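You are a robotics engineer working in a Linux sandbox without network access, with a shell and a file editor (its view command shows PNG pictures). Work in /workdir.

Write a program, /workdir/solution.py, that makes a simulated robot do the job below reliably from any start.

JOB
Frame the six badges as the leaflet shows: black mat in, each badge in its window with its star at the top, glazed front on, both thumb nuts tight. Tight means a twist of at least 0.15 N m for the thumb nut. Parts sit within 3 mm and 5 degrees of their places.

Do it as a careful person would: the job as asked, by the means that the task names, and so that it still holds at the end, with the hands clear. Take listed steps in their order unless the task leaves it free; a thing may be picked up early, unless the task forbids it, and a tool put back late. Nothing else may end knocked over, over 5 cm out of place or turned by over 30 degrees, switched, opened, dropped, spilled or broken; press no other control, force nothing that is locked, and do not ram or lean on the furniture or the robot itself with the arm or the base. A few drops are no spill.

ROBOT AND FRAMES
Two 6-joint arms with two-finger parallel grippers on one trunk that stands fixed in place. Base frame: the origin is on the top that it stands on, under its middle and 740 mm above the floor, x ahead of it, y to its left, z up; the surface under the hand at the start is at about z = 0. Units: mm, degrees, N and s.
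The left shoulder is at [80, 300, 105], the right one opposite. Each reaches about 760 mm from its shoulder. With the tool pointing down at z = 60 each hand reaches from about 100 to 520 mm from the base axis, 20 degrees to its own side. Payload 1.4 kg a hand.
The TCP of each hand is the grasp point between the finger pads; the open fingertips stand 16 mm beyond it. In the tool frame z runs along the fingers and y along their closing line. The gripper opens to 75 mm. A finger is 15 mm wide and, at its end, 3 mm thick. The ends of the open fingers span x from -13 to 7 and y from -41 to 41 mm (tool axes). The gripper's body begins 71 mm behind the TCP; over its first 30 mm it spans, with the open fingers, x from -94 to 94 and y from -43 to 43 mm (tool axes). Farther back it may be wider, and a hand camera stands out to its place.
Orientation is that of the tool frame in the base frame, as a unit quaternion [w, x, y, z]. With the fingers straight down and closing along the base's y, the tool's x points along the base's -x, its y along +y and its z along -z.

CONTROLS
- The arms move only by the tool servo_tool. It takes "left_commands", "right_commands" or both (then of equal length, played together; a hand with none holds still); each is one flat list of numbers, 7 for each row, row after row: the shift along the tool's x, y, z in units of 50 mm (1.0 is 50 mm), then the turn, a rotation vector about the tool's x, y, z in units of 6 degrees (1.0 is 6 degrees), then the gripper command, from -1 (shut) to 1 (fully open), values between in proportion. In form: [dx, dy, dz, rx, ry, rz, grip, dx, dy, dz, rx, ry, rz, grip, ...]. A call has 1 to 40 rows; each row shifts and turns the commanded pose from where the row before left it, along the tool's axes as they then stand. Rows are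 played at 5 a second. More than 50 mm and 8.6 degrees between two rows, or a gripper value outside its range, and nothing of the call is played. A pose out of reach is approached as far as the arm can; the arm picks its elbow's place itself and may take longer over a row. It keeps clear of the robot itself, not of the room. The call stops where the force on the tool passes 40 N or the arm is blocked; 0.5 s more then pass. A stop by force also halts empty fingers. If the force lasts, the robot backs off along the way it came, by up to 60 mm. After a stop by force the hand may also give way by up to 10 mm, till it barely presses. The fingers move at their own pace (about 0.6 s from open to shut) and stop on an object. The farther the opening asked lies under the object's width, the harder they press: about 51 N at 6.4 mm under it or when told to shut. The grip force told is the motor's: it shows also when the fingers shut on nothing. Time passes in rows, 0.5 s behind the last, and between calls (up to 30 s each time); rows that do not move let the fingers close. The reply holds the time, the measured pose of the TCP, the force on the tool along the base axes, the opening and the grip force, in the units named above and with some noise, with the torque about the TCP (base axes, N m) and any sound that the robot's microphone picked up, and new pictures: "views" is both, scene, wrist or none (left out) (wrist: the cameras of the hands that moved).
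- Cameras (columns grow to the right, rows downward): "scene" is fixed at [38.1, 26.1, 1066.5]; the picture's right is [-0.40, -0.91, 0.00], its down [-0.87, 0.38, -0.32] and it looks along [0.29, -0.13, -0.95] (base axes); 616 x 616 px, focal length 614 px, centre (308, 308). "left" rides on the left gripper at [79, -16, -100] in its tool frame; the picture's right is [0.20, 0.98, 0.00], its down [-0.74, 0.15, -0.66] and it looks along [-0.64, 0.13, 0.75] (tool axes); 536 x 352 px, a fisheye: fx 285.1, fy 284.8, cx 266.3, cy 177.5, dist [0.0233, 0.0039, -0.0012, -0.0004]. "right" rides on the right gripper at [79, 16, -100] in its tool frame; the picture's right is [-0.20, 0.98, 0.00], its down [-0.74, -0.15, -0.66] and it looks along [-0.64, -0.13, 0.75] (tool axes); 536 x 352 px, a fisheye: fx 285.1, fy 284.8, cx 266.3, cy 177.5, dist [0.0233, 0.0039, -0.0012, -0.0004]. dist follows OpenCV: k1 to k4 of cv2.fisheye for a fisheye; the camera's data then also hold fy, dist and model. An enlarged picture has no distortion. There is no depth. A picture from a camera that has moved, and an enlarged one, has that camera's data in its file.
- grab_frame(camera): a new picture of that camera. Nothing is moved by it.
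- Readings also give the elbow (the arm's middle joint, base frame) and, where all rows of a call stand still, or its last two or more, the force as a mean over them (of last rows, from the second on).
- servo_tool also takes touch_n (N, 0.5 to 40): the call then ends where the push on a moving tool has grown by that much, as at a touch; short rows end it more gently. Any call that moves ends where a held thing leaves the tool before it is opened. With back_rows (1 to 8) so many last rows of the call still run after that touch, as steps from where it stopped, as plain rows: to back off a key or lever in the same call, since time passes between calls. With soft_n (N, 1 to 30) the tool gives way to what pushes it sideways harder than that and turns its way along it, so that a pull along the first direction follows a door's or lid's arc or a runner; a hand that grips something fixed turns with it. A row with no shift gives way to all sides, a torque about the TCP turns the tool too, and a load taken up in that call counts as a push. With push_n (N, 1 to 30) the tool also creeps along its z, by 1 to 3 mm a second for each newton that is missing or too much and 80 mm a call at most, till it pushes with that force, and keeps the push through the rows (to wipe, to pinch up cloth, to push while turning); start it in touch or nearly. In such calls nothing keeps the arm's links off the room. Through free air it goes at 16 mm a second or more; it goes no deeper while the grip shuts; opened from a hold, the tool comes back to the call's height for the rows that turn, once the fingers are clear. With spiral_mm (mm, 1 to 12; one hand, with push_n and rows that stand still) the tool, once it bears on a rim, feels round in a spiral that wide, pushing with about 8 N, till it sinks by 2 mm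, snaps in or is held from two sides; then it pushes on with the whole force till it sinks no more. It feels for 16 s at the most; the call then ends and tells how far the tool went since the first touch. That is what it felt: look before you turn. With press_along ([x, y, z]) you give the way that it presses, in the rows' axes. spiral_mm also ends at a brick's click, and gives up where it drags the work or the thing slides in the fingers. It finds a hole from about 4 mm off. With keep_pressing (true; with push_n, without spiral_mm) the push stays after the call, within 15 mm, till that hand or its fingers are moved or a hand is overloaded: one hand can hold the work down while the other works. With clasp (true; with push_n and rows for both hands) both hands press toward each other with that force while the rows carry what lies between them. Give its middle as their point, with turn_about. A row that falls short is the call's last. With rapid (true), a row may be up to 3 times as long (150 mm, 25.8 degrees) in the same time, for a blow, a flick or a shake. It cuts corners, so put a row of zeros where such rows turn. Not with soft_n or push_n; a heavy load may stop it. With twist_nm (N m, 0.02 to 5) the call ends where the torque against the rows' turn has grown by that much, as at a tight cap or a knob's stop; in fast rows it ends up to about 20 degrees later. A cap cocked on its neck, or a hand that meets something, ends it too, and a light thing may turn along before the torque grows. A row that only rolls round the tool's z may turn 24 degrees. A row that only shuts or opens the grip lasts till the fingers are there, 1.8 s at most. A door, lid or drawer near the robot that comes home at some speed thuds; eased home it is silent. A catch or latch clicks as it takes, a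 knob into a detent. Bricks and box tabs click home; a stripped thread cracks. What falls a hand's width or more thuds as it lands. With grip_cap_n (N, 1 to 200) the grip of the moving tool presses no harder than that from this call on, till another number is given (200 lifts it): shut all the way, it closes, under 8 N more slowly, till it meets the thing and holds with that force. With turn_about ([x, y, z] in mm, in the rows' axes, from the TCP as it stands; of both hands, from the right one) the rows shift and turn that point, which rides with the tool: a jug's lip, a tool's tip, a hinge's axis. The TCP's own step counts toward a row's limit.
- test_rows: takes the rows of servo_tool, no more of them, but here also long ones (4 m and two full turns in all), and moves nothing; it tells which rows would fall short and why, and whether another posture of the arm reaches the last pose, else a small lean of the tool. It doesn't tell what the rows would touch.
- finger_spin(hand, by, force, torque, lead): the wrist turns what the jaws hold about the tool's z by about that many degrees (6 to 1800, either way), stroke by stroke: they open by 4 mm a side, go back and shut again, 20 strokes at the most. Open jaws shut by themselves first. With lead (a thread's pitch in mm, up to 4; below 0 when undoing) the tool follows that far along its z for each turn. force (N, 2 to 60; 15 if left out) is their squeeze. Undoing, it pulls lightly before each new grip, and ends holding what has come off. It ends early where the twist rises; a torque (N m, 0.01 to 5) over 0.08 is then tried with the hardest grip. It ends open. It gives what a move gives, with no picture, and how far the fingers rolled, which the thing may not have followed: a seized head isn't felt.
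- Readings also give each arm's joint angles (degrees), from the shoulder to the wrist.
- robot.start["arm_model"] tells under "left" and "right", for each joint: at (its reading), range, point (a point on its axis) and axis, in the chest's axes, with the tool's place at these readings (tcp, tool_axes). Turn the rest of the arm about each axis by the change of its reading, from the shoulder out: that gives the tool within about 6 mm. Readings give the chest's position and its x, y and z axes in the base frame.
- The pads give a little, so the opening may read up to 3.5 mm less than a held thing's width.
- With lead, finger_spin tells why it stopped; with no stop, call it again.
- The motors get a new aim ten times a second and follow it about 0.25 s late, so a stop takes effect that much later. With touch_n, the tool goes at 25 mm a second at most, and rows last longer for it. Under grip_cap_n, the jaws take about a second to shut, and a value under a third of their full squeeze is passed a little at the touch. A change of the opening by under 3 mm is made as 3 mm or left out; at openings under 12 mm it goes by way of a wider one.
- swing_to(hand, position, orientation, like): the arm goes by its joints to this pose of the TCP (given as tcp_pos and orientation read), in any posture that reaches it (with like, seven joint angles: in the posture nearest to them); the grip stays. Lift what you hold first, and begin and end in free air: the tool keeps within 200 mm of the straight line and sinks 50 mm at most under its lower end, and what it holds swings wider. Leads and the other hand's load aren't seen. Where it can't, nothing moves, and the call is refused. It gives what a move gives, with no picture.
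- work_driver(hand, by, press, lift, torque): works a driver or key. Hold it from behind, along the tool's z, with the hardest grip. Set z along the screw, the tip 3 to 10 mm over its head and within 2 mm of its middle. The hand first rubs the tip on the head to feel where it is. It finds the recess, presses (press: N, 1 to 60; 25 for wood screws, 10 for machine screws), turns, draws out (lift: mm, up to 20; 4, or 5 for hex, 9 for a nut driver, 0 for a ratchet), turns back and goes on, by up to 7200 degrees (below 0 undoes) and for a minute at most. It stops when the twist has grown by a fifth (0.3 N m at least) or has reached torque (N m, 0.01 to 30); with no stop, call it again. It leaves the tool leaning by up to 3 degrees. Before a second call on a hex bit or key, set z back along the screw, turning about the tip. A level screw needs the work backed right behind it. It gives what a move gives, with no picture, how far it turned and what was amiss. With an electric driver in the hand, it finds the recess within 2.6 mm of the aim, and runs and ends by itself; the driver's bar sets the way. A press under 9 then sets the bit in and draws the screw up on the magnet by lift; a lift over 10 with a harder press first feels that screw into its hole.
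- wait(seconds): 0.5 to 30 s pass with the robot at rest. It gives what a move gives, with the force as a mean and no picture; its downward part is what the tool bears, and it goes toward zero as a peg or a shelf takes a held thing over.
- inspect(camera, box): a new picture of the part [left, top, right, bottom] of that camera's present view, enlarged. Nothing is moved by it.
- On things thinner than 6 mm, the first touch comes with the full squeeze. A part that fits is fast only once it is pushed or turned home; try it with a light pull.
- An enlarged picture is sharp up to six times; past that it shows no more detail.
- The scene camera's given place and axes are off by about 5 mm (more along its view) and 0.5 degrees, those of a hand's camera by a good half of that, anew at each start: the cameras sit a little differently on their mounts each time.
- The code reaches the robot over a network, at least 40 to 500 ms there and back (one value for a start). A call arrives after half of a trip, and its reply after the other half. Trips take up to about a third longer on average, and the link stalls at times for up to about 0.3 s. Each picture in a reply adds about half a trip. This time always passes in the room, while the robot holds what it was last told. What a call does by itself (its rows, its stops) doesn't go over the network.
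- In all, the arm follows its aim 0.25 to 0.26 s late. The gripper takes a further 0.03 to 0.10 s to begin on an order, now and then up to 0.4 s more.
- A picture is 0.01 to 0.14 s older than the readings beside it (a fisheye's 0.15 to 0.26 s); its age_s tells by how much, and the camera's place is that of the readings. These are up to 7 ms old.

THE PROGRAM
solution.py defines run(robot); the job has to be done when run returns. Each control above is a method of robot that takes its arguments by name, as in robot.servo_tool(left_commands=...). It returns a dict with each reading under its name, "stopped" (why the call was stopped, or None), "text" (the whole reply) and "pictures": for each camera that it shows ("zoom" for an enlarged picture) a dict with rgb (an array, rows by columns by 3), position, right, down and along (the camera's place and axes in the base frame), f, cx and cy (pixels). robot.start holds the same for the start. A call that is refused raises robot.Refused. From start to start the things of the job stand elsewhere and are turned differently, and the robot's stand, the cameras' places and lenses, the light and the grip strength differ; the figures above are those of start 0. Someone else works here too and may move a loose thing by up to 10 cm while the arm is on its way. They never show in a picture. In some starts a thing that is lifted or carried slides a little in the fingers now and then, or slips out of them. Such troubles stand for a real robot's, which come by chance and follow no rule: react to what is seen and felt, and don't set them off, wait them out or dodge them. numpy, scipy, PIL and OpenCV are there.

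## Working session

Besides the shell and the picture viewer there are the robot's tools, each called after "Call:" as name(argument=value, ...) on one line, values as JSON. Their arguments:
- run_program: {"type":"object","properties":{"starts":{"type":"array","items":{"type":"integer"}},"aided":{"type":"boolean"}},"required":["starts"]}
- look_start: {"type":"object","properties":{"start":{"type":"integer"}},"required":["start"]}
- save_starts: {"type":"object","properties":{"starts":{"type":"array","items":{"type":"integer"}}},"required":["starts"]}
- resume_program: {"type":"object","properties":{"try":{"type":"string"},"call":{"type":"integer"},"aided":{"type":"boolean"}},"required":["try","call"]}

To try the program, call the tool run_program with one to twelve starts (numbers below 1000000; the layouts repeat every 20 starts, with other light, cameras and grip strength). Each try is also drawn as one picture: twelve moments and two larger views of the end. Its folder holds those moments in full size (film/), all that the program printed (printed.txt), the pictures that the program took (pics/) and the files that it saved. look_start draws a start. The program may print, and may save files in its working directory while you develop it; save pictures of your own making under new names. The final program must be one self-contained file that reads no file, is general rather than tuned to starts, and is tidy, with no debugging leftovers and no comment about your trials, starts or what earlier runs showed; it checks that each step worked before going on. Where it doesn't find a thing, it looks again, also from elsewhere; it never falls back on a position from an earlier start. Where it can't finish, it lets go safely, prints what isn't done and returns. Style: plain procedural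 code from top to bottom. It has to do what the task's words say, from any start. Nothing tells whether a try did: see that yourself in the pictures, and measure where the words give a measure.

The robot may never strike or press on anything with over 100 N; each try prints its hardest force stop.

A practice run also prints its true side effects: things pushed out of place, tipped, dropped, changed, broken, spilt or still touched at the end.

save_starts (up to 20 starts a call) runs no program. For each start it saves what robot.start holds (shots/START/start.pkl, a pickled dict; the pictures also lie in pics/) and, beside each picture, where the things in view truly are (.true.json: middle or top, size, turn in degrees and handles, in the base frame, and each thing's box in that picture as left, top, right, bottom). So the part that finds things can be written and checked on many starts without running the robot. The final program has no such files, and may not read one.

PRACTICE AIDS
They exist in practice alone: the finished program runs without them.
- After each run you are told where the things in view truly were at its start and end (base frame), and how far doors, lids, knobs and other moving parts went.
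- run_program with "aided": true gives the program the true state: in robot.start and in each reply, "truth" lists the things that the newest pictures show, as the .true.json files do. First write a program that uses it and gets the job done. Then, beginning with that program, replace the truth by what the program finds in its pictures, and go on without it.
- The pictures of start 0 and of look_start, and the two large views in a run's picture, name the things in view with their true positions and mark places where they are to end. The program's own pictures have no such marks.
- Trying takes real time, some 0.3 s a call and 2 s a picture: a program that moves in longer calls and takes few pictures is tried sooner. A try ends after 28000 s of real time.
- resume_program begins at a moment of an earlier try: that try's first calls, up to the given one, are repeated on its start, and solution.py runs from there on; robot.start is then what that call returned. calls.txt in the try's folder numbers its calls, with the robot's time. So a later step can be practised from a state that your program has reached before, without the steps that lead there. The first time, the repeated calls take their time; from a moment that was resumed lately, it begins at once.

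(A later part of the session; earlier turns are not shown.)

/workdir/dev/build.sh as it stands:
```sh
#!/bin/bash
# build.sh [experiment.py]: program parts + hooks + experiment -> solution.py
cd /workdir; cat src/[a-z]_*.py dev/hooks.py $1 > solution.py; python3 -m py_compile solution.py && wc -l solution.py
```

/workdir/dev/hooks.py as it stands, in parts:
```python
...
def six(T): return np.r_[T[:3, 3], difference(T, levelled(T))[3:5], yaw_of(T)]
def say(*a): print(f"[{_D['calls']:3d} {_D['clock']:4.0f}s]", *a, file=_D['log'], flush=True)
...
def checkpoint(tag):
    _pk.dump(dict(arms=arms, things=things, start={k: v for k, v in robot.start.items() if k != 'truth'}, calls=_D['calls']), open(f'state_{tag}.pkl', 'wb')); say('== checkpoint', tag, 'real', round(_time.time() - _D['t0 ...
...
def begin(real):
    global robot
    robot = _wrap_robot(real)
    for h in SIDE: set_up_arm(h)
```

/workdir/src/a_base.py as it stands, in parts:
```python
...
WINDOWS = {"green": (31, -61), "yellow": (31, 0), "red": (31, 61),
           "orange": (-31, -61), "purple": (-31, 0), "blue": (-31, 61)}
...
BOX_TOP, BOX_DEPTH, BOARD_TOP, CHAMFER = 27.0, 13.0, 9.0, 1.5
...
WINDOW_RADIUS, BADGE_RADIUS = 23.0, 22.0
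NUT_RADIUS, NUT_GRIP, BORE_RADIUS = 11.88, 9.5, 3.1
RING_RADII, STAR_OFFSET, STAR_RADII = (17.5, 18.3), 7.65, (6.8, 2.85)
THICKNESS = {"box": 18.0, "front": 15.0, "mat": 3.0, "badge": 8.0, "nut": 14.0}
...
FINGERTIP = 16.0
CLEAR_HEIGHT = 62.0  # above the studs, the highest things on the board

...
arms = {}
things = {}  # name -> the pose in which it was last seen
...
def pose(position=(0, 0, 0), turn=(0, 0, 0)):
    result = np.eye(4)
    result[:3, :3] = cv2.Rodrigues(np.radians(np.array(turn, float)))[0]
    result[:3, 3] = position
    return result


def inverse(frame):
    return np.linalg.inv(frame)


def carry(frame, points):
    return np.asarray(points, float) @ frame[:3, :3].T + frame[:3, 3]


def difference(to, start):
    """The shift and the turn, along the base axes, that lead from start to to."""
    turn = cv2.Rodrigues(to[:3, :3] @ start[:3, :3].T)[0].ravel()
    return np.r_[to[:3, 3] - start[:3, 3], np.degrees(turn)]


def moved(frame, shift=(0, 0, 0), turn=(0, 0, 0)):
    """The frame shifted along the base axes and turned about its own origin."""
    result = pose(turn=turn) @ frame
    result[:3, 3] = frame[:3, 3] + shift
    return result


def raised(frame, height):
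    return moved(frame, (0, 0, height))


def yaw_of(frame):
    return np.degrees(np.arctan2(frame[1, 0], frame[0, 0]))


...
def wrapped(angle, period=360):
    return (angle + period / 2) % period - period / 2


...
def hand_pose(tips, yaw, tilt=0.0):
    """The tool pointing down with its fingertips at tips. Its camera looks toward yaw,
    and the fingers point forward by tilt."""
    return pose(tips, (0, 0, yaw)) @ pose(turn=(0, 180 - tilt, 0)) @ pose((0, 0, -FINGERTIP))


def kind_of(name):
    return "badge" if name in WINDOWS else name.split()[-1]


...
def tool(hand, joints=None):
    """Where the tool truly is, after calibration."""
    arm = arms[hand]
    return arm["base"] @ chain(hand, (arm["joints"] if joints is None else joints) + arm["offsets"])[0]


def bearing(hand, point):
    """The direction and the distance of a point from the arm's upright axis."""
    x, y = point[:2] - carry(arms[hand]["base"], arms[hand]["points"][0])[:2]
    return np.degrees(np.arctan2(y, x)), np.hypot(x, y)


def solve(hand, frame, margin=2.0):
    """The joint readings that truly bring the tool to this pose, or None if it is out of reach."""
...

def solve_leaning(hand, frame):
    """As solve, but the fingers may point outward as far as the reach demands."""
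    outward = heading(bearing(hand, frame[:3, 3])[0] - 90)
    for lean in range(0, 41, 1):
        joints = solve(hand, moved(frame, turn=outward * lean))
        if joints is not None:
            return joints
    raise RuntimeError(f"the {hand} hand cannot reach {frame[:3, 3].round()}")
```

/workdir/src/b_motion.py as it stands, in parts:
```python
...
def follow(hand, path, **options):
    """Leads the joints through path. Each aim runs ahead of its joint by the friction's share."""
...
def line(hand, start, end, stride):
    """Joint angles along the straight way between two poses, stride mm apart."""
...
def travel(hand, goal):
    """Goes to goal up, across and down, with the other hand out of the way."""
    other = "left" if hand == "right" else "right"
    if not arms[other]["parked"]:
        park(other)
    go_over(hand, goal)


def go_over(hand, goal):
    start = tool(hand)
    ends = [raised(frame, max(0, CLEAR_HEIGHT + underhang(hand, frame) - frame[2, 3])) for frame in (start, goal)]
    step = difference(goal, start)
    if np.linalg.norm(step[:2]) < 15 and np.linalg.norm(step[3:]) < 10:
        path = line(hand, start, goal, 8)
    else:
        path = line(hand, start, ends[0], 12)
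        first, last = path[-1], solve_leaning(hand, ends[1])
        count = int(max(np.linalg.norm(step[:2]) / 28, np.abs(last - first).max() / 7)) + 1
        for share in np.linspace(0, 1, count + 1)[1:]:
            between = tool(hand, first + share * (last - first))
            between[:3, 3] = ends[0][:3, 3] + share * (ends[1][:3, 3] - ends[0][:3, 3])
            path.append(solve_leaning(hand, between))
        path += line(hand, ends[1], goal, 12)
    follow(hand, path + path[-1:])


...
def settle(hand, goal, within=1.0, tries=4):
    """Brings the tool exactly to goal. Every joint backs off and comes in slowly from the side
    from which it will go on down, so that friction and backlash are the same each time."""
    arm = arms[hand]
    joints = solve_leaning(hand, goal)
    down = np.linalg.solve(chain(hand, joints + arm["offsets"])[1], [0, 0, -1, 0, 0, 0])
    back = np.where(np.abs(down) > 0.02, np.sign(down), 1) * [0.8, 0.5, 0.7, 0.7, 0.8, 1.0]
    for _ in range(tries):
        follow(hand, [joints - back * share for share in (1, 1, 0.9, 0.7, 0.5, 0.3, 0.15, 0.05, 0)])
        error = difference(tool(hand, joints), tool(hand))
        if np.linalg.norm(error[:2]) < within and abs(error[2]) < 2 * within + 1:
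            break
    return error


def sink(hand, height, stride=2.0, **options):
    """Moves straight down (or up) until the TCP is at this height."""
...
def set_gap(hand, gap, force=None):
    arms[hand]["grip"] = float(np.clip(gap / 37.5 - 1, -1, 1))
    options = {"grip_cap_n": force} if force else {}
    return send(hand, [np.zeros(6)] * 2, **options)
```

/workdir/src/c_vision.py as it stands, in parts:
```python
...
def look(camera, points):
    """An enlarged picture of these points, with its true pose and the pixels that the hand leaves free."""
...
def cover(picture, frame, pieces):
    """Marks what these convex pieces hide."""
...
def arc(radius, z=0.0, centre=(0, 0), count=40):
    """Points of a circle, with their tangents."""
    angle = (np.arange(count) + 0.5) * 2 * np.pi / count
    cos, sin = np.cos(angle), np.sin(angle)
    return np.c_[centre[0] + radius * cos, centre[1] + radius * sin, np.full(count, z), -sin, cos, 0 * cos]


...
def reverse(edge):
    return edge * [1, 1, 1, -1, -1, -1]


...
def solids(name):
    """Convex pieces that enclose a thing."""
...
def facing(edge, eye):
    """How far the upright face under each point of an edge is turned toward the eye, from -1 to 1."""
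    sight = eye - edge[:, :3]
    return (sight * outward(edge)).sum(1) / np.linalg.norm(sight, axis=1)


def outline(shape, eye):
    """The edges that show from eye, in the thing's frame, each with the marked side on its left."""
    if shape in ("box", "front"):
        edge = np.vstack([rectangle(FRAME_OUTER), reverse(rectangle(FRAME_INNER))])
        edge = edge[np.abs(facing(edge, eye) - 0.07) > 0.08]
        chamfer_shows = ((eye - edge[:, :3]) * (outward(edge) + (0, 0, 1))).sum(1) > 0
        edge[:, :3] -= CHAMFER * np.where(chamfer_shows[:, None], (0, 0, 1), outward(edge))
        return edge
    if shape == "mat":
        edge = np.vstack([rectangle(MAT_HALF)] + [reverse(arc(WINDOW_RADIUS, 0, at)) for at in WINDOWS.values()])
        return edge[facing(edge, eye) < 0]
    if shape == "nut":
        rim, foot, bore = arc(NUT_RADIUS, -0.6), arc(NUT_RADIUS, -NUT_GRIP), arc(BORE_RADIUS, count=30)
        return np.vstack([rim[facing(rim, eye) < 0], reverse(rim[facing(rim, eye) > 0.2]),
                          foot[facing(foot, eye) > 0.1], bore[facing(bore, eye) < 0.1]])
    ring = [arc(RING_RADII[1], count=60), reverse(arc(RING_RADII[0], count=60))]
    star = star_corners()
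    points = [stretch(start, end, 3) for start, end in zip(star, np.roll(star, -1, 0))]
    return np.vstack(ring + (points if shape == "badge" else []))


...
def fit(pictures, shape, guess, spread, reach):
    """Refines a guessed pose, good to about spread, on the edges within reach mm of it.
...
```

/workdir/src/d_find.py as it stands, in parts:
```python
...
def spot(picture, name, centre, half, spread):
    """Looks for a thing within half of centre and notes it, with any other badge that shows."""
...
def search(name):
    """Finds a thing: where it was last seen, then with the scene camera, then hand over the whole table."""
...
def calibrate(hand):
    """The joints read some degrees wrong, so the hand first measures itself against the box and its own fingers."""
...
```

View /workdir/tmp/a.png

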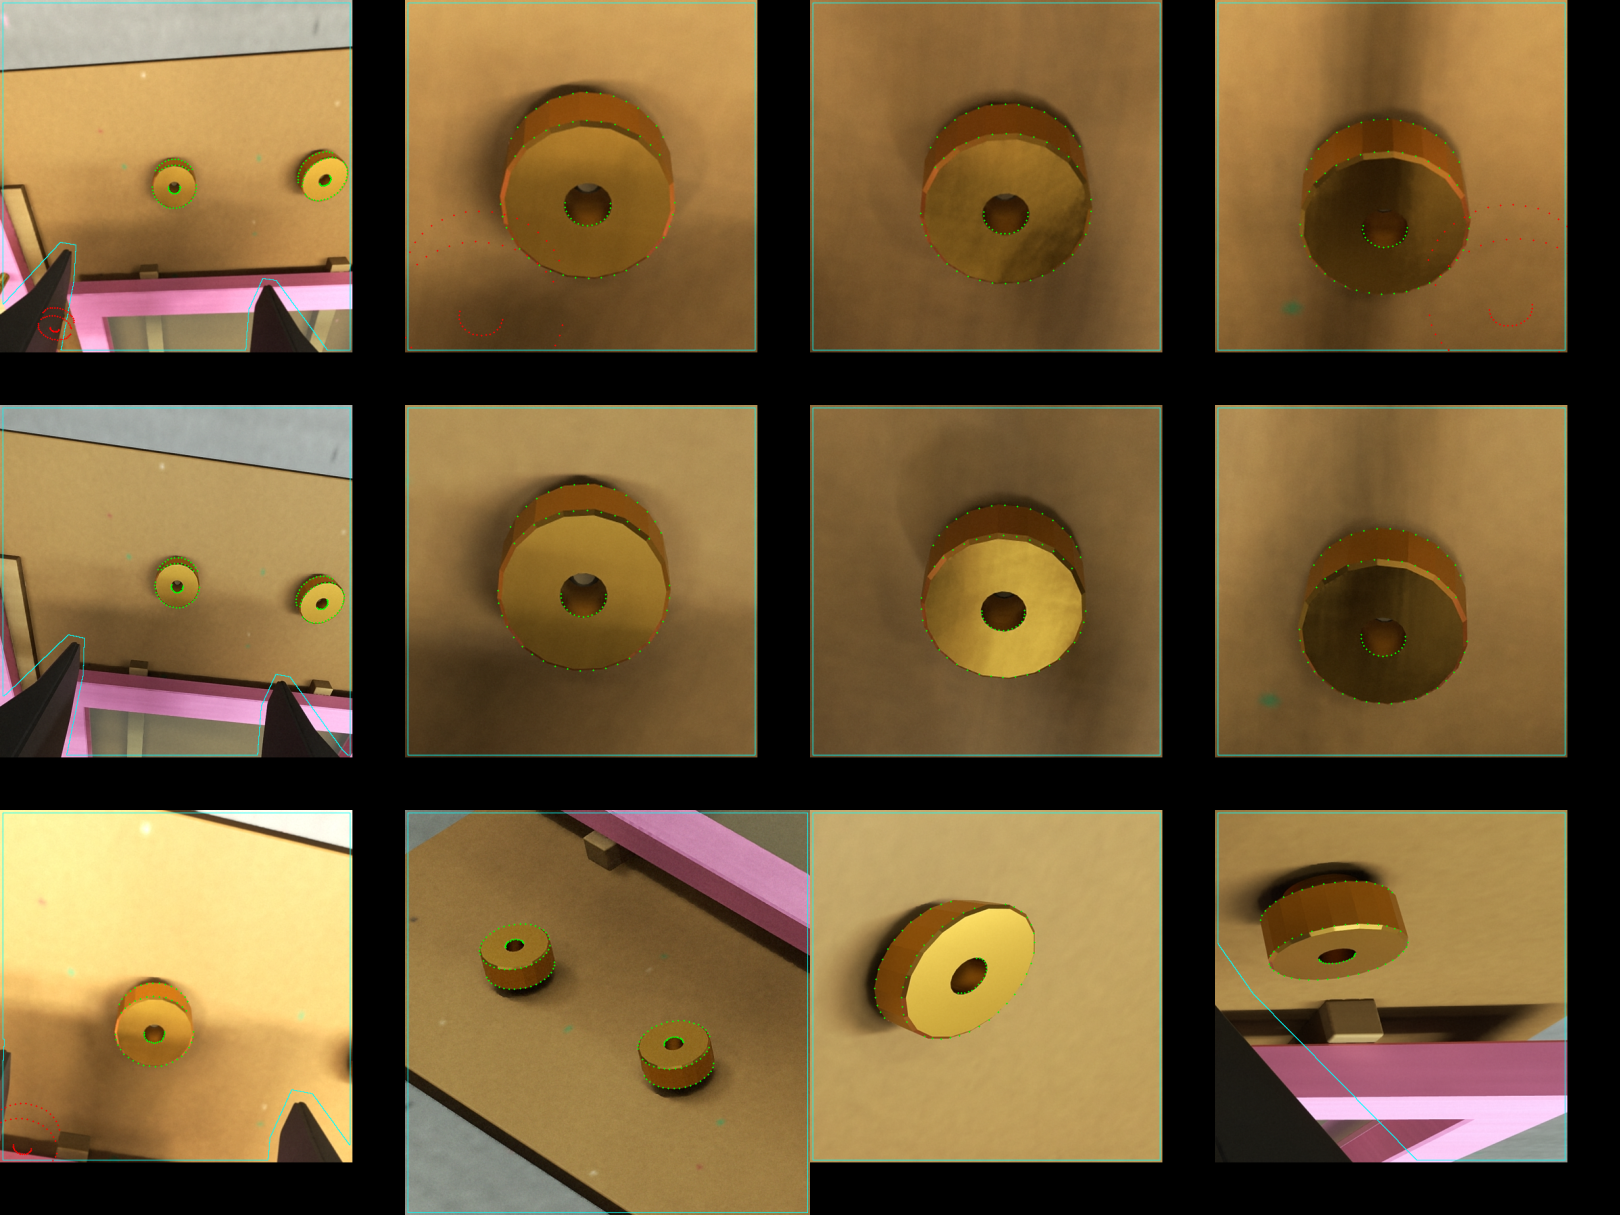

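```bash
cd /workdir; python3 - <<'E'
s=open('src/a_base.py').read()
s=s.replace("11.88, 9.5, 3.1","11.88, 9.4, 3.2").replace("(17.5, 18.3), 7.65, (6.8, 2.85)","(17.4, 18.4), 7.2, (7.4, 2.8)")
s=s.replace('''CLEAR_HEIGHT = 62.0''','''# For each kind of thing: the opening with which to come down, its width in the grip, and the squeeze.
GRIPS = {"mat": (36, 18, 25), "badge": (57, 44, 25), "front": (40, 20, 50), "nut": (40, 24, 25)}
CLEAR_HEIGHT = 62.0''')
open('src/a_base.py','w').write(s)
s=open('src/c_vision.py').read()
s=s.replace("arc(NUT_RADIUS, -0.6)","arc(NUT_RADIUS, -0.5)")
s=s.replace('''    if shape == "nut":
        rim,''','''    if shape == "window":
        edge = reverse(arc(WINDOW_RADIUS, count=120))
        return edge[facing(edge, eye) < 0]
    if shape == "nut":
        rim,''')
s=s.replace('''    if shape == "mat":
        return -np.log''','''    if shape in ("mat", "window"):
        return -np.log''')
open('src/c_vision.py','w').write(s)
s=open('src/b_motion.py').read()
s=s.replace('''    follow(hand, path + path[-1:])
''','''    expect_free(follow(hand, path + path[-1:]))


def expect_free(reply):
    if reply["stopped"]:
        raise RuntimeError(f"a move was stopped: {reply['stopped']}")
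''')
s=s.replace('''        follow(hand, [joints - back * share for share in (1, 1, 0.9, 0.7, 0.5, 0.3, 0.15, 0.05, 0)])
''','''        path = line(hand, tool(hand), tool(hand, joints - back), 8)
        expect_free(follow(hand, path + [joints - back * share for share in (1, 0.9, 0.7, 0.5, 0.3, 0.15, 0.05, 0)]))
''')
s=s.replace("joints = solve_leaning(hand, goal)\n    down","joints = solve_leaning(hand, goal, 3.0)\n    down")
open('src/b_motion.py','w').write(s)
s=open('src/a_base.py').read()
s=s.replace("def solve_leaning(hand, frame):","def solve_leaning(hand, frame, margin=2.0):").replace("joints = solve(hand, moved(frame, turn=outward * lean))","joints = solve(hand, moved(frame, turn=outward * lean), margin)")
open('src/a_base.py','w').write(s)
E
cat > src/e_handle.py <<'E'
# ---------------------------------------------------------------- choosing a grasp

def grasps(kind):
    """Tool poses in a thing's frame, each with a cost."""
    if kind == "mat":
        return [(tilt + abs(y) / 10, hand_pose((0, y, -6), yaw, tilt))
                for y in (0, -61, 61) for yaw in (90, -90) for tilt in range(0, 25, 2)]
    if kind == "front":
        return [(tilt + (x > 0) * 20, hand_pose((x, 0, -9), yaw, tilt))
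                for x in (-75, 75) for yaw in (90, -90) for tilt in range(0, 21, 4)]
    if kind == "nut":
        return [(0, hand_pose((0, 0, -9), yaw)) for yaw in range(-180, 180, 15)]
    return [(tilt, hand_pose((0, 0, -5.7 + 0.08 * tilt), yaw, tilt))
            for yaw in range(-180, 180, 15) for tilt in range(0, 15, 2)]


def finger_room(frame, gap, name):
    """How far the fingers, opened to gap, stay from the other things."""
    sides = [(7, 3, 16), (-7, 3, 16), (7, 5, 6), (-4, 5, 6), (-14.5, 5, 6), (7, 9, -9), (-26, 9, -9)]
    points = carry(frame, [(x, side * (gap / 2 + y), z) for x, y, z in sides for side in (-1, 1)])
    room = 20.0
    for other, place in things.items():
        x, y, z = np.abs(carry(inverse(place), points).T[:2]).tolist() + [points[:, 2] - place[2, 3]]
        x, y = np.array(x), np.array(y)
        if other in (name, "mat"):
            continue
        if other in ("box", "front"):
            aside = np.abs(np.maximum(x - 75, y - 105)) - 10
        else:
            aside = np.hypot(x, y) - (BADGE_RADIUS if other in WINDOWS else NUT_RADIUS)
        room = min(room, np.maximum(aside, 2 * z).min())
    return room


def choose_grasp(name, goal, hands=("right", "left")):
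    """The hand and the grasp that serve best both where the thing lies and at goal, or None."""
    kind = kind_of(name)
    opening, width, _ = GRIPS[kind]
    options = []
    for cost, grasp in grasps(kind):
        ends = [things[name] @ grasp, goal @ grasp]
        rooms = finger_room(ends[0], opening, name), finger_room(ends[1], width + 4, name)
        cost += sum(3 * max(0, 3 - room) for room in rooms)
        for hand in hands:
            bearings = [bearing(hand, end[:3, 3]) for end in ends]
            rolls = [abs(wrapped(yaw_of(end) + 180 - azimuth)) for end, (azimuth, _) in zip(ends, bearings)]
            if max(rolls) < 112 and max(distance for _, distance in bearings) < 570:
                options.append((cost + max(rolls) / 40, hand, grasp, ends))
    for _, hand, grasp, ends in sorted(options, key=lambda option: option[0]):
        if all(solve(hand, raised(end, height), 4.0) is not None for end in ends for height in (HOVER[kind], 0)):
            return hand, grasp
    return None


# ---------------------------------------------------------------- picking up and setting down

def size_of(name):
    return {"badge": 25, "nut": 16}.get(kind_of(name), 125)


def look_over(hand, name, frame, margin=8):
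    """A picture of a thing in this pose."""
    return look(hand, carry(frame, np.vstack(solids(name)) * (1 + margin / size_of(name))))


def track(hand, name, pictures, spread=(4, 4, 2, 0.7, 0.7, 2), reach=5):
    """Measures a thing anew near the pose in which it was last seen."""
    frame, share = fit(pictures, kind_of(name), things[name], spread, reach)
    if share < 0.55:
        raise RuntimeError(f"the {name} is not where it was")
    things[name] = frame


def check_hold(hand, pictures):
    """Measures how the held thing sits in the fingers, and marks what it hides."""
    arm = arms[hand]
    name = arm["held"]
    kind = kind_of(name)
    guess, spread = tool(hand) @ arm["in hand"], [4, 4, 3, 4, 4, 4]
    if abs(arm["gap"] - GRIPS[kind][1]) > 6:
        raise RuntimeError(f"the {name} is no longer in the hand")
    frame, share = fit(pictures, kind, guess, spread, 3)
    if share < 0.7:
        frame, share = fit(pictures, kind, guess, [10, 10, 6, 8, 8, 8], 12)
    if share < 0.55:
        raise RuntimeError(f"the {name} has shifted in the hand")
    arm["in hand"], things[name] = inverse(tool(hand)) @ frame, frame
    for picture in pictures:
        cover(picture, frame, solids(name))


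def pick_up(hand, name, grasp):
    """Takes the thing. Gives False, with the hand empty, if it is not where it was seen."""
    arm, kind = arms[hand], kind_of(name)
    opening, width, squeeze = GRIPS[kind]
    planned = things[name]
    set_gap(hand, opening)
    travel(hand, raised(planned @ grasp, 45))
    if not spot(look_over(hand, name, planned, 25), name, planned[:3, 3], 25, arm["spread"]):
        return False
    if kind == "nut":
        things[name] = pose(things[name][:3, 3], (0, 0, yaw_of(planned)))
    if np.abs(difference(things[name], planned)[3:]).max() > 8:
        return False
    above = 4 - carry(grasp, (0, 0, FINGERTIP))[2]
    settle(hand, raised(things[name] @ grasp, above), 2.0)
    track(hand, name, [look_over(hand, name, things[name])], (4, 4, 3, 0.7, 0.7, 2) if kind != "nut" else (4, 4, 2, 0.2, 0.2, 0.2))
    goal = things[name] @ grasp
    if np.linalg.norm(difference(goal, tool(hand))[:2]) > (0.8 if kind == "nut" else 1.5):
        settle(hand, raised(goal, above), 0.8)
    sink(hand, goal[2, 3])
    set_gap(hand, 0, squeeze)
    arm["held"], arm["in hand"] = name, inverse(tool(hand)) @ things[name]
    arm["in hand"][1, 3] = inverse(grasp)[1, 3]
    if abs(arm["gap"] - width) > 5:
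        raise RuntimeError(f"the fingers missed the {name}")
    expect_free(sink(hand, goal[2, 3] + 14, 4))
    return True


def carry_over(hand, goal, height, within=2.0):
    """Brings the held thing to height above goal."""
    target = raised(goal, height) @ inverse(arms[hand]["in hand"])
    if np.linalg.norm(difference(target, tool(hand))[:2]) > 15:
        travel(hand, raised(target, 8))
    return settle(hand, target, within, 4 if within > 0.7 else 8)


def let_go(hand):
    """Opens a little and draws the fingers straight up."""
    arm = arms[hand]
    things[arm["held"]] = tool(hand) @ arm["in hand"]
    set_gap(hand, GRIPS[kind_of(arm["held"])][1] + 5)
    arm["held"] = None
    sink(hand, tool(hand)[2, 3] + 18, 4)


def set_down(hand, place):
    """Lays the held thing on a flat spot."""
    carry_over(hand, place, 10)
    check_hold(hand, [look_over(hand, arms[hand]["held"], tool(hand) @ arms[hand]["in hand"])])
    carry_over(hand, place, 6)
    sink(hand, (place @ inverse(arms[hand]["in hand"]))[2, 3] - 2)
    let_go(hand)
    things[name_of_last] = place


def relay(name, goal):
    """Lays a thing on the table before the board, where the hand that reaches its goal can take it."""
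    box = things["box"]
    for y in (0, 50, -50, 100, -100):
        place = pose((box[0, 3] - 135 - size_of(name), y, THICKNESS[kind_of(name)]), (0, 0, yaw_of(goal)))
        others = [frame for other, frame in things.items() if other != name]
        choice = choose_grasp(name, place)
        if choice and all(np.linalg.norm(difference(frame, place)[:2]) > 75 for frame in others):
            if pick_up(choice[0], name, choice[1]):
                set_down(choice[0], place)
                return True
            return False
    raise RuntimeError(f"no hand reaches the {name}")


def fetch(name, goal):
    """Takes the thing in a hand that can bring it to goal, and gives that hand."""
    for _ in range(6):
        if name not in things:
            search(name)
        choice = choose_grasp(name, goal)
        if choice and pick_up(choice[0], name, choice[1]):
            return choice[0]
        if choice or not relay(name, goal):
            search(name)
    raise RuntimeError(f"the {name} could not be picked up")


E
sed -i 's/^    things\[name_of_last\] = place$//' src/e_handle.py
python3 - <<'E'
s=open('/workdir/src/e_handle.py').read()
s=s.replace("    let_go(hand)\n\n\n\ndef relay","    let_go(hand)\n\n\ndef relay")
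open('/workdir/src/e_handle.py','w').write(s)
s=open('/workdir/src/a_base.py').read()
s=s.replace("CLEAR_HEIGHT = 62.0",'''HOVER = {"mat": 18, "badge": 17, "front": 30, "nut": 22}  # how far above its place a thing is lined up
CLEAR_HEIGHT = 62.0''')
open('/workdir/src/a_base.py','w').write(s)
E
cat > src/f_steps.py <<'E'
# ---------------------------------------------------------------- the leaflet's steps

def place_of(name):
    """Where a part belongs."""
    if name == "mat":
        return things["box"] @ pose((0, 0, THICKNESS["mat"] - BOX_DEPTH))
    if name == "front":
        return things["box"] @ pose((0, 0, THICKNESS["front"]))
    return things["mat"] @ pose((*WINDOWS[name], THICKNESS["badge"] - THICKNESS["mat"]))


def misplacement(name):
    """How far a part is from its place, along that place's axes."""
    return difference(inverse(place_of(name)) @ things[name], np.eye(4))


def put_mat():
    hand = fetch("mat", place_of("mat"))
    for height in (HOVER["mat"] + 8, HOVER["mat"]):
        carry_over(hand, place_of("mat"), height)
        pictures = [look_over(hand, "box", things["box"])]
        check_hold(hand, pictures)
        track(hand, "box", pictures)
    carry_over(hand, place_of("mat"), HOVER["mat"] - 2, 0.6)
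    sink(hand, (place_of("mat") @ inverse(arms[hand]["in hand"]))[2, 3] + 2)
    let_go(hand)
    travel(hand, raised(tool(hand), 45))
    pictures = [look_over(hand, "box", things["box"])]
    track(hand, "box", pictures)
    things["mat"] = place_of("mat")
    cover(pictures[0], things["box"], solids("box"))
    track(hand, "mat", pictures, (4, 4, 5, 4, 4, 2), 8)
    error = misplacement("mat")
    return abs(error[2]) < 1.5 and np.abs(error[3:5]).max() < 1.2


def track_window(name, pictures):
    """Measures the badge's window anew, and moves the mat's pose along with it."""
    guess = things["mat"] @ pose((*WINDOWS[name], 0))
    frame, share = fit(pictures, "window", guess, (4, 4, 2, 0.3, 0.3, 0.01), 5)
    if share < 0.55:
        raise RuntimeError(f"the window for the {name} badge does not show")
    things["mat"] = frame @ inverse(pose((*WINDOWS[name], 0)))


def put_badge(name):
    hand = fetch(name, place_of(name))
    carry_over(hand, place_of(name), HOVER["badge"])
    pictures = [look_over(hand, name, raised(place_of(name), 8), 14)]
    check_hold(hand, pictures)
    track_window(name, pictures)
    carry_over(hand, place_of(name), 7, 0.6)
    sink(hand, (place_of(name) @ inverse(arms[hand]["in hand"]))[2, 3])
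    let_go(hand)
    pictures = [look_over(hand, name, place_of(name))]
    track(hand, name, pictures, (3, 3, 3, 5, 5, 5), 3)
    error = misplacement(name)
    return np.linalg.norm(error[:2]) < 2.2 and abs(error[2]) < 1.2 and np.abs(error[3:5]).max() < 2 and abs(error[5]) < 3


E
cat > dev/x2.py <<'E'
def run(real):
    begin(real)
    search('box'); things['box']=pose(np.r_[things['box'][:2,3],BOX_TOP],(0,0,yaw_of(things['box'])))
    for h in('left','right'):
        calibrate(h); a=arms[h]; say(h,a['offsets'],six(a['base']),difference(a['mount'],a['stated mount']))
    checkpoint('cal')
    try:
        say('MAT',put_mat()); checkpoint('mat')
        for n in WINDOWS:
            say('BADGE',n,put_badge(n)); checkpoint(n)
    except Exception: print(_tb.format_exc()[-600:])
E
dev/build.sh dev/x2.py
```

```text
1105 solution.py
```

Call:
run_program(starts=[0,3,12])

```text
start 0: the program ran to its end; ended at 274 s after 108 calls; force stops 0; side effects: none; picture: runs/010_start0/film.png
truly, at the start (base frame, mm): window mat middle [459.0, -252.0, 21.0], turned -90.0 degrees; glazed front middle [439.0, 268.0, 27.0], turned -90.0 degrees; red souvenir badge middle [275.0, -252.0, 20.0], turned -55.0 degrees; yellow souvenir badge middle [345.0, -322.0, 20.0], turned -140.0 degrees; green souvenir badge middle [275.0, -182.0, 20.0], turned -70.0 degrees; blue souvenir badge middle [345.0, -182.0, 20.0], turned -115.0 degrees; purple souvenir badge middle [275.0, -322.0, 20.0], turned -30.0 degrees; orange souvenir badge middle [345.0, -252.0, 20.0], turned -130.0 degrees; thumb nut middle [292.0, 225.0, 16.0], turned -90.0 degrees; thumb nut middle [292.0, 305.0, 16.0], turned -90.0 degrees; badge frame work board middle [387.0, 10.0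, 10.0], turned -90.0 degrees; shadow box middle [342.0, 10.0, 30.0], turned -90.0 degrees; badge frame leaflet middle [647.0, 21.0, 133.0], turned -89.0 degrees
truly, at the end (base frame, mm): window mat middle [342.0, 11.0, 17.0], turned -90.0 degrees; glazed front middle [439.0, 268.0, 27.0], turned -90.0 degrees; yellow souvenir badge middle [372.0, 10.0, 19.0], turned -91.0 degrees; green souvenir badge middle [373.0, -49.0, 19.0], turned -91.0 degrees; blue souvenir badge middle [345.0, -182.0, 20.0], turned -115.0 degrees; purple souvenir badge middle [275.0, -322.0, 20.0], turned -30.0 degrees; orange souvenir badge middle [345.0, -252.0, 20.0], turned -130.0 degrees; thumb nut middle [292.0, 225.0, 16.0], turned -90.0 degrees; thumb nut middle [292.0, 305.0, 16.0], turned -90.0 degrees; shadow box middle [342.0, 10.0, 30.0], turned -90.0 degrees; badge frame work board middle [387.0, 10.0, 10.0], turned -90.0 degrees; badge frame leaflet middle [647.0, 21.0, 133.0], turned -89.0 degrees; lanyard peg middle [180.0, 727.0, 32.0], turned -90.0 degrees; drying block middle [155.0, 752.0, 8.0], turned -90.0 degrees; lanyard peg middle [180.0, 777.0, 32.0], turned -90.0 degrees
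Traceback (most recent call last):
  File "solution.py", line 1104, in run
    say('BADGE',n,put_badge(n)); checkpoint(n)
                  ~~~~~~~~~^^^
  File "solution.py", line 1065, in g
    try: r = f(*a, **k)
             ~^^^^^^^^^
  File "solution.py", line 1018, in put_badge
    track(hand, name, pictures, (3, 3, 3, 5, 5, 5), 3)
    ~~~~~^^^^^^^^^^^^^^^^^^^^^^^^^^^^^^^^^^^^^^^^^^^^^
  File "solution.py", line 858, in track
    raise RuntimeError(f"the {name} is not where it was")
RuntimeError: the yellow is not where it was

start 3: the program crashed; ended at 66 s after 29 calls; force stops 0; side effects: none; picture: runs/010_start3/film.png
truly, at the start (base frame, mm): window mat middle [459.0, -102.0, 21.0], turned -90.0 degrees; glazed front middle [439.0, 418.0, 27.0], turned -90.0 degrees; red souvenir badge middle [275.0, -102.0, 20.0], turned -55.0 degrees; yellow souvenir badge middle [345.0, -172.0, 20.0], turned -140.0 degrees; green souvenir badge middle [275.0, -32.0, 20.0], turned -70.0 degrees; blue souvenir badge middle [345.0, -32.0, 20.0], turned -115.0 degrees; purple souvenir badge middle [275.0, -172.0, 20.0], turned -30.0 degrees; orange souvenir badge middle [345.0, -102.0, 20.0], turned -130.0 degrees; thumb nut middle [292.0, 375.0, 16.0], turned -90.0 degrees; thumb nut middle [292.0, 455.0, 16.0], turned -90.0 degrees; badge frame work board middle [387.0, 160.0, 10.0], turned -90.0 degrees; shadow box middle [342.0, 160.0, 30.0], turned -90.0 degrees; badge frame leaflet middle [644.0, 150.0, 133.0], turned -91.0 degrees
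truly, at the end (base frame, mm): window mat middle [459.0, -102.0, 21.0], turned -90.0 degrees; glazed front middle [439.0, 418.0, 27.0], turned -90.0 degrees; yellow souvenir badge middle [345.0, -172.0, 20.0], turned -140.0 degrees; blue souvenir badge middle [345.0, -32.0, 20.0], turned -115.0 degrees; purple souvenir badge middle [275.0, -172.0, 20.0], turned -30.0 degrees; thumb nut middle [292.0, 375.0, 16.0], turned -90.0 degrees; thumb nut middle [292.0, 455.0, 16.0], turned -90.0 degrees; shadow box middle [342.0, 160.0, 30.0], turned -90.0 degrees; badge frame work board middle [387.0, 160.0, 10.0], turned -90.0 degrees; badge frame leaflet middle [644.0, 150.0, 133.0], turned -91.0 degrees
Traceback (most recent call last):
  File "solution.py", line 1099, in run
    calibrate(h); a=arms[h]; say(h,a['offsets'],six(a['base']),difference(a['mount'],a['stated mount']))
    ~~~~~~~~~^^^
  File "solution.py", line 1065, in g
    try: r = f(*a, **k)
             ~^^^^^^^^^
  File "solution.py", line 785, in calibrate
    raise RuntimeError(f"the {hand} hand could not be calibrated")
RuntimeError: the right hand could not be calibrated

start 12: the program ran to its end; ended at 189 s after 79 calls; force stops 0; side effects: none; picture: runs/010_start12/film.png
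truly, at the start (base frame, mm): window mat middle [459.0, -202.0, 21.0], turned -90.0 degrees; glazed front middle [439.0, 318.0, 27.0], turned -90.0 degrees; red souvenir badge middle [275.0, -202.0, 20.0], turned -55.0 degrees; yellow souvenir badge middle [345.0, -272.0, 20.0], turned -140.0 degrees; green souvenir badge middle [275.0, -132.0, 20.0], turned -70.0 degrees; blue souvenir badge middle [345.0, -132.0, 20.0], turned -115.0 degrees; purple souvenir badge middle [275.0, -272.0, 20.0], turned -30.0 degrees; orange souvenir badge middle [345.0, -202.0, 20.0], turned -130.0 degrees; thumb nut middle [292.0, 275.0, 16.0], turned -90.0 degrees; thumb nut middle [292.0, 355.0, 16.0], turned -90.0 degrees; badge frame work board middle [387.0, 60.0, 10.0], turned -90.0 degrees; shadow box middle [342.0, 60.0, 30.0], turned -90.0 degrees; badge frame leaflet middle [642.0, 60.0, 133.0], turned -90.0 degrees
truly, at the end (base frame, mm): window mat middle [340.0, 59.0, 23.0], turned -90.0 degrees; glazed front middle [439.0, 318.0, 27.0], turned -90.0 degrees; red souvenir badge middle [275.0, -202.0, 20.0], turned -55.0 degrees; yellow souvenir badge middle [345.0, -272.0, 20.0], turned -140.0 degrees; green souvenir badge middle [274.0, -147.0, 19.0], turned -46.0 degrees; blue souvenir badge middle [345.0, -132.0, 20.0], turned -115.0 degrees; purple souvenir badge middle [275.0, -272.0, 20.0], turned -30.0 degrees; orange souvenir badge middle [345.0, -202.0, 20.0], turned -130.0 degrees; thumb nut middle [292.0, 275.0, 16.0], turned -90.0 degrees; thumb nut middle [292.0, 355.0, 16.0], turned -90.0 degrees; shadow box middle [342.0, 60.0, 30.0], turned -90.0 degrees; badge frame work board middle [387.0, 60.0, 10.0], turned -90.0 degrees; badge frame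 leaflet middle [642.0, 60.0, 133.0], turned -90.0 degrees
oice[1]):
                  ~~~~~~~^^^^^^^^^^^^^^^^^^^^^^^^^^^^
  File "solution.py", line 1065, in g
    try: r = f(*a, **k)
             ~^^^^^^^^^
  File "solution.py", line 895, in pick_up
    track(hand, name, [look_over(hand, name, things[name])], (4, 4, 3, 0.7, 0.7, 2) if kind != "nut" else (4, 4, 2, 0.2, 0.2, 0.2))
    ~~~~~^^^^^^^^^^^^^^^^^^^^^^^^^^^^^^^^^^^^^^^^^^^^^^^^^^^^^^^^^^^^^^^^^^^^^^^^^^^^^^^^^^^^^^^^^^^^^^^^^^^^^^^^^^^^^^^^^^^^^^^^^^
  File "solution.py", line 858, in track
    raise RuntimeError(f"the {name} is not where it was")
RuntimeError: the green is not where it was
```

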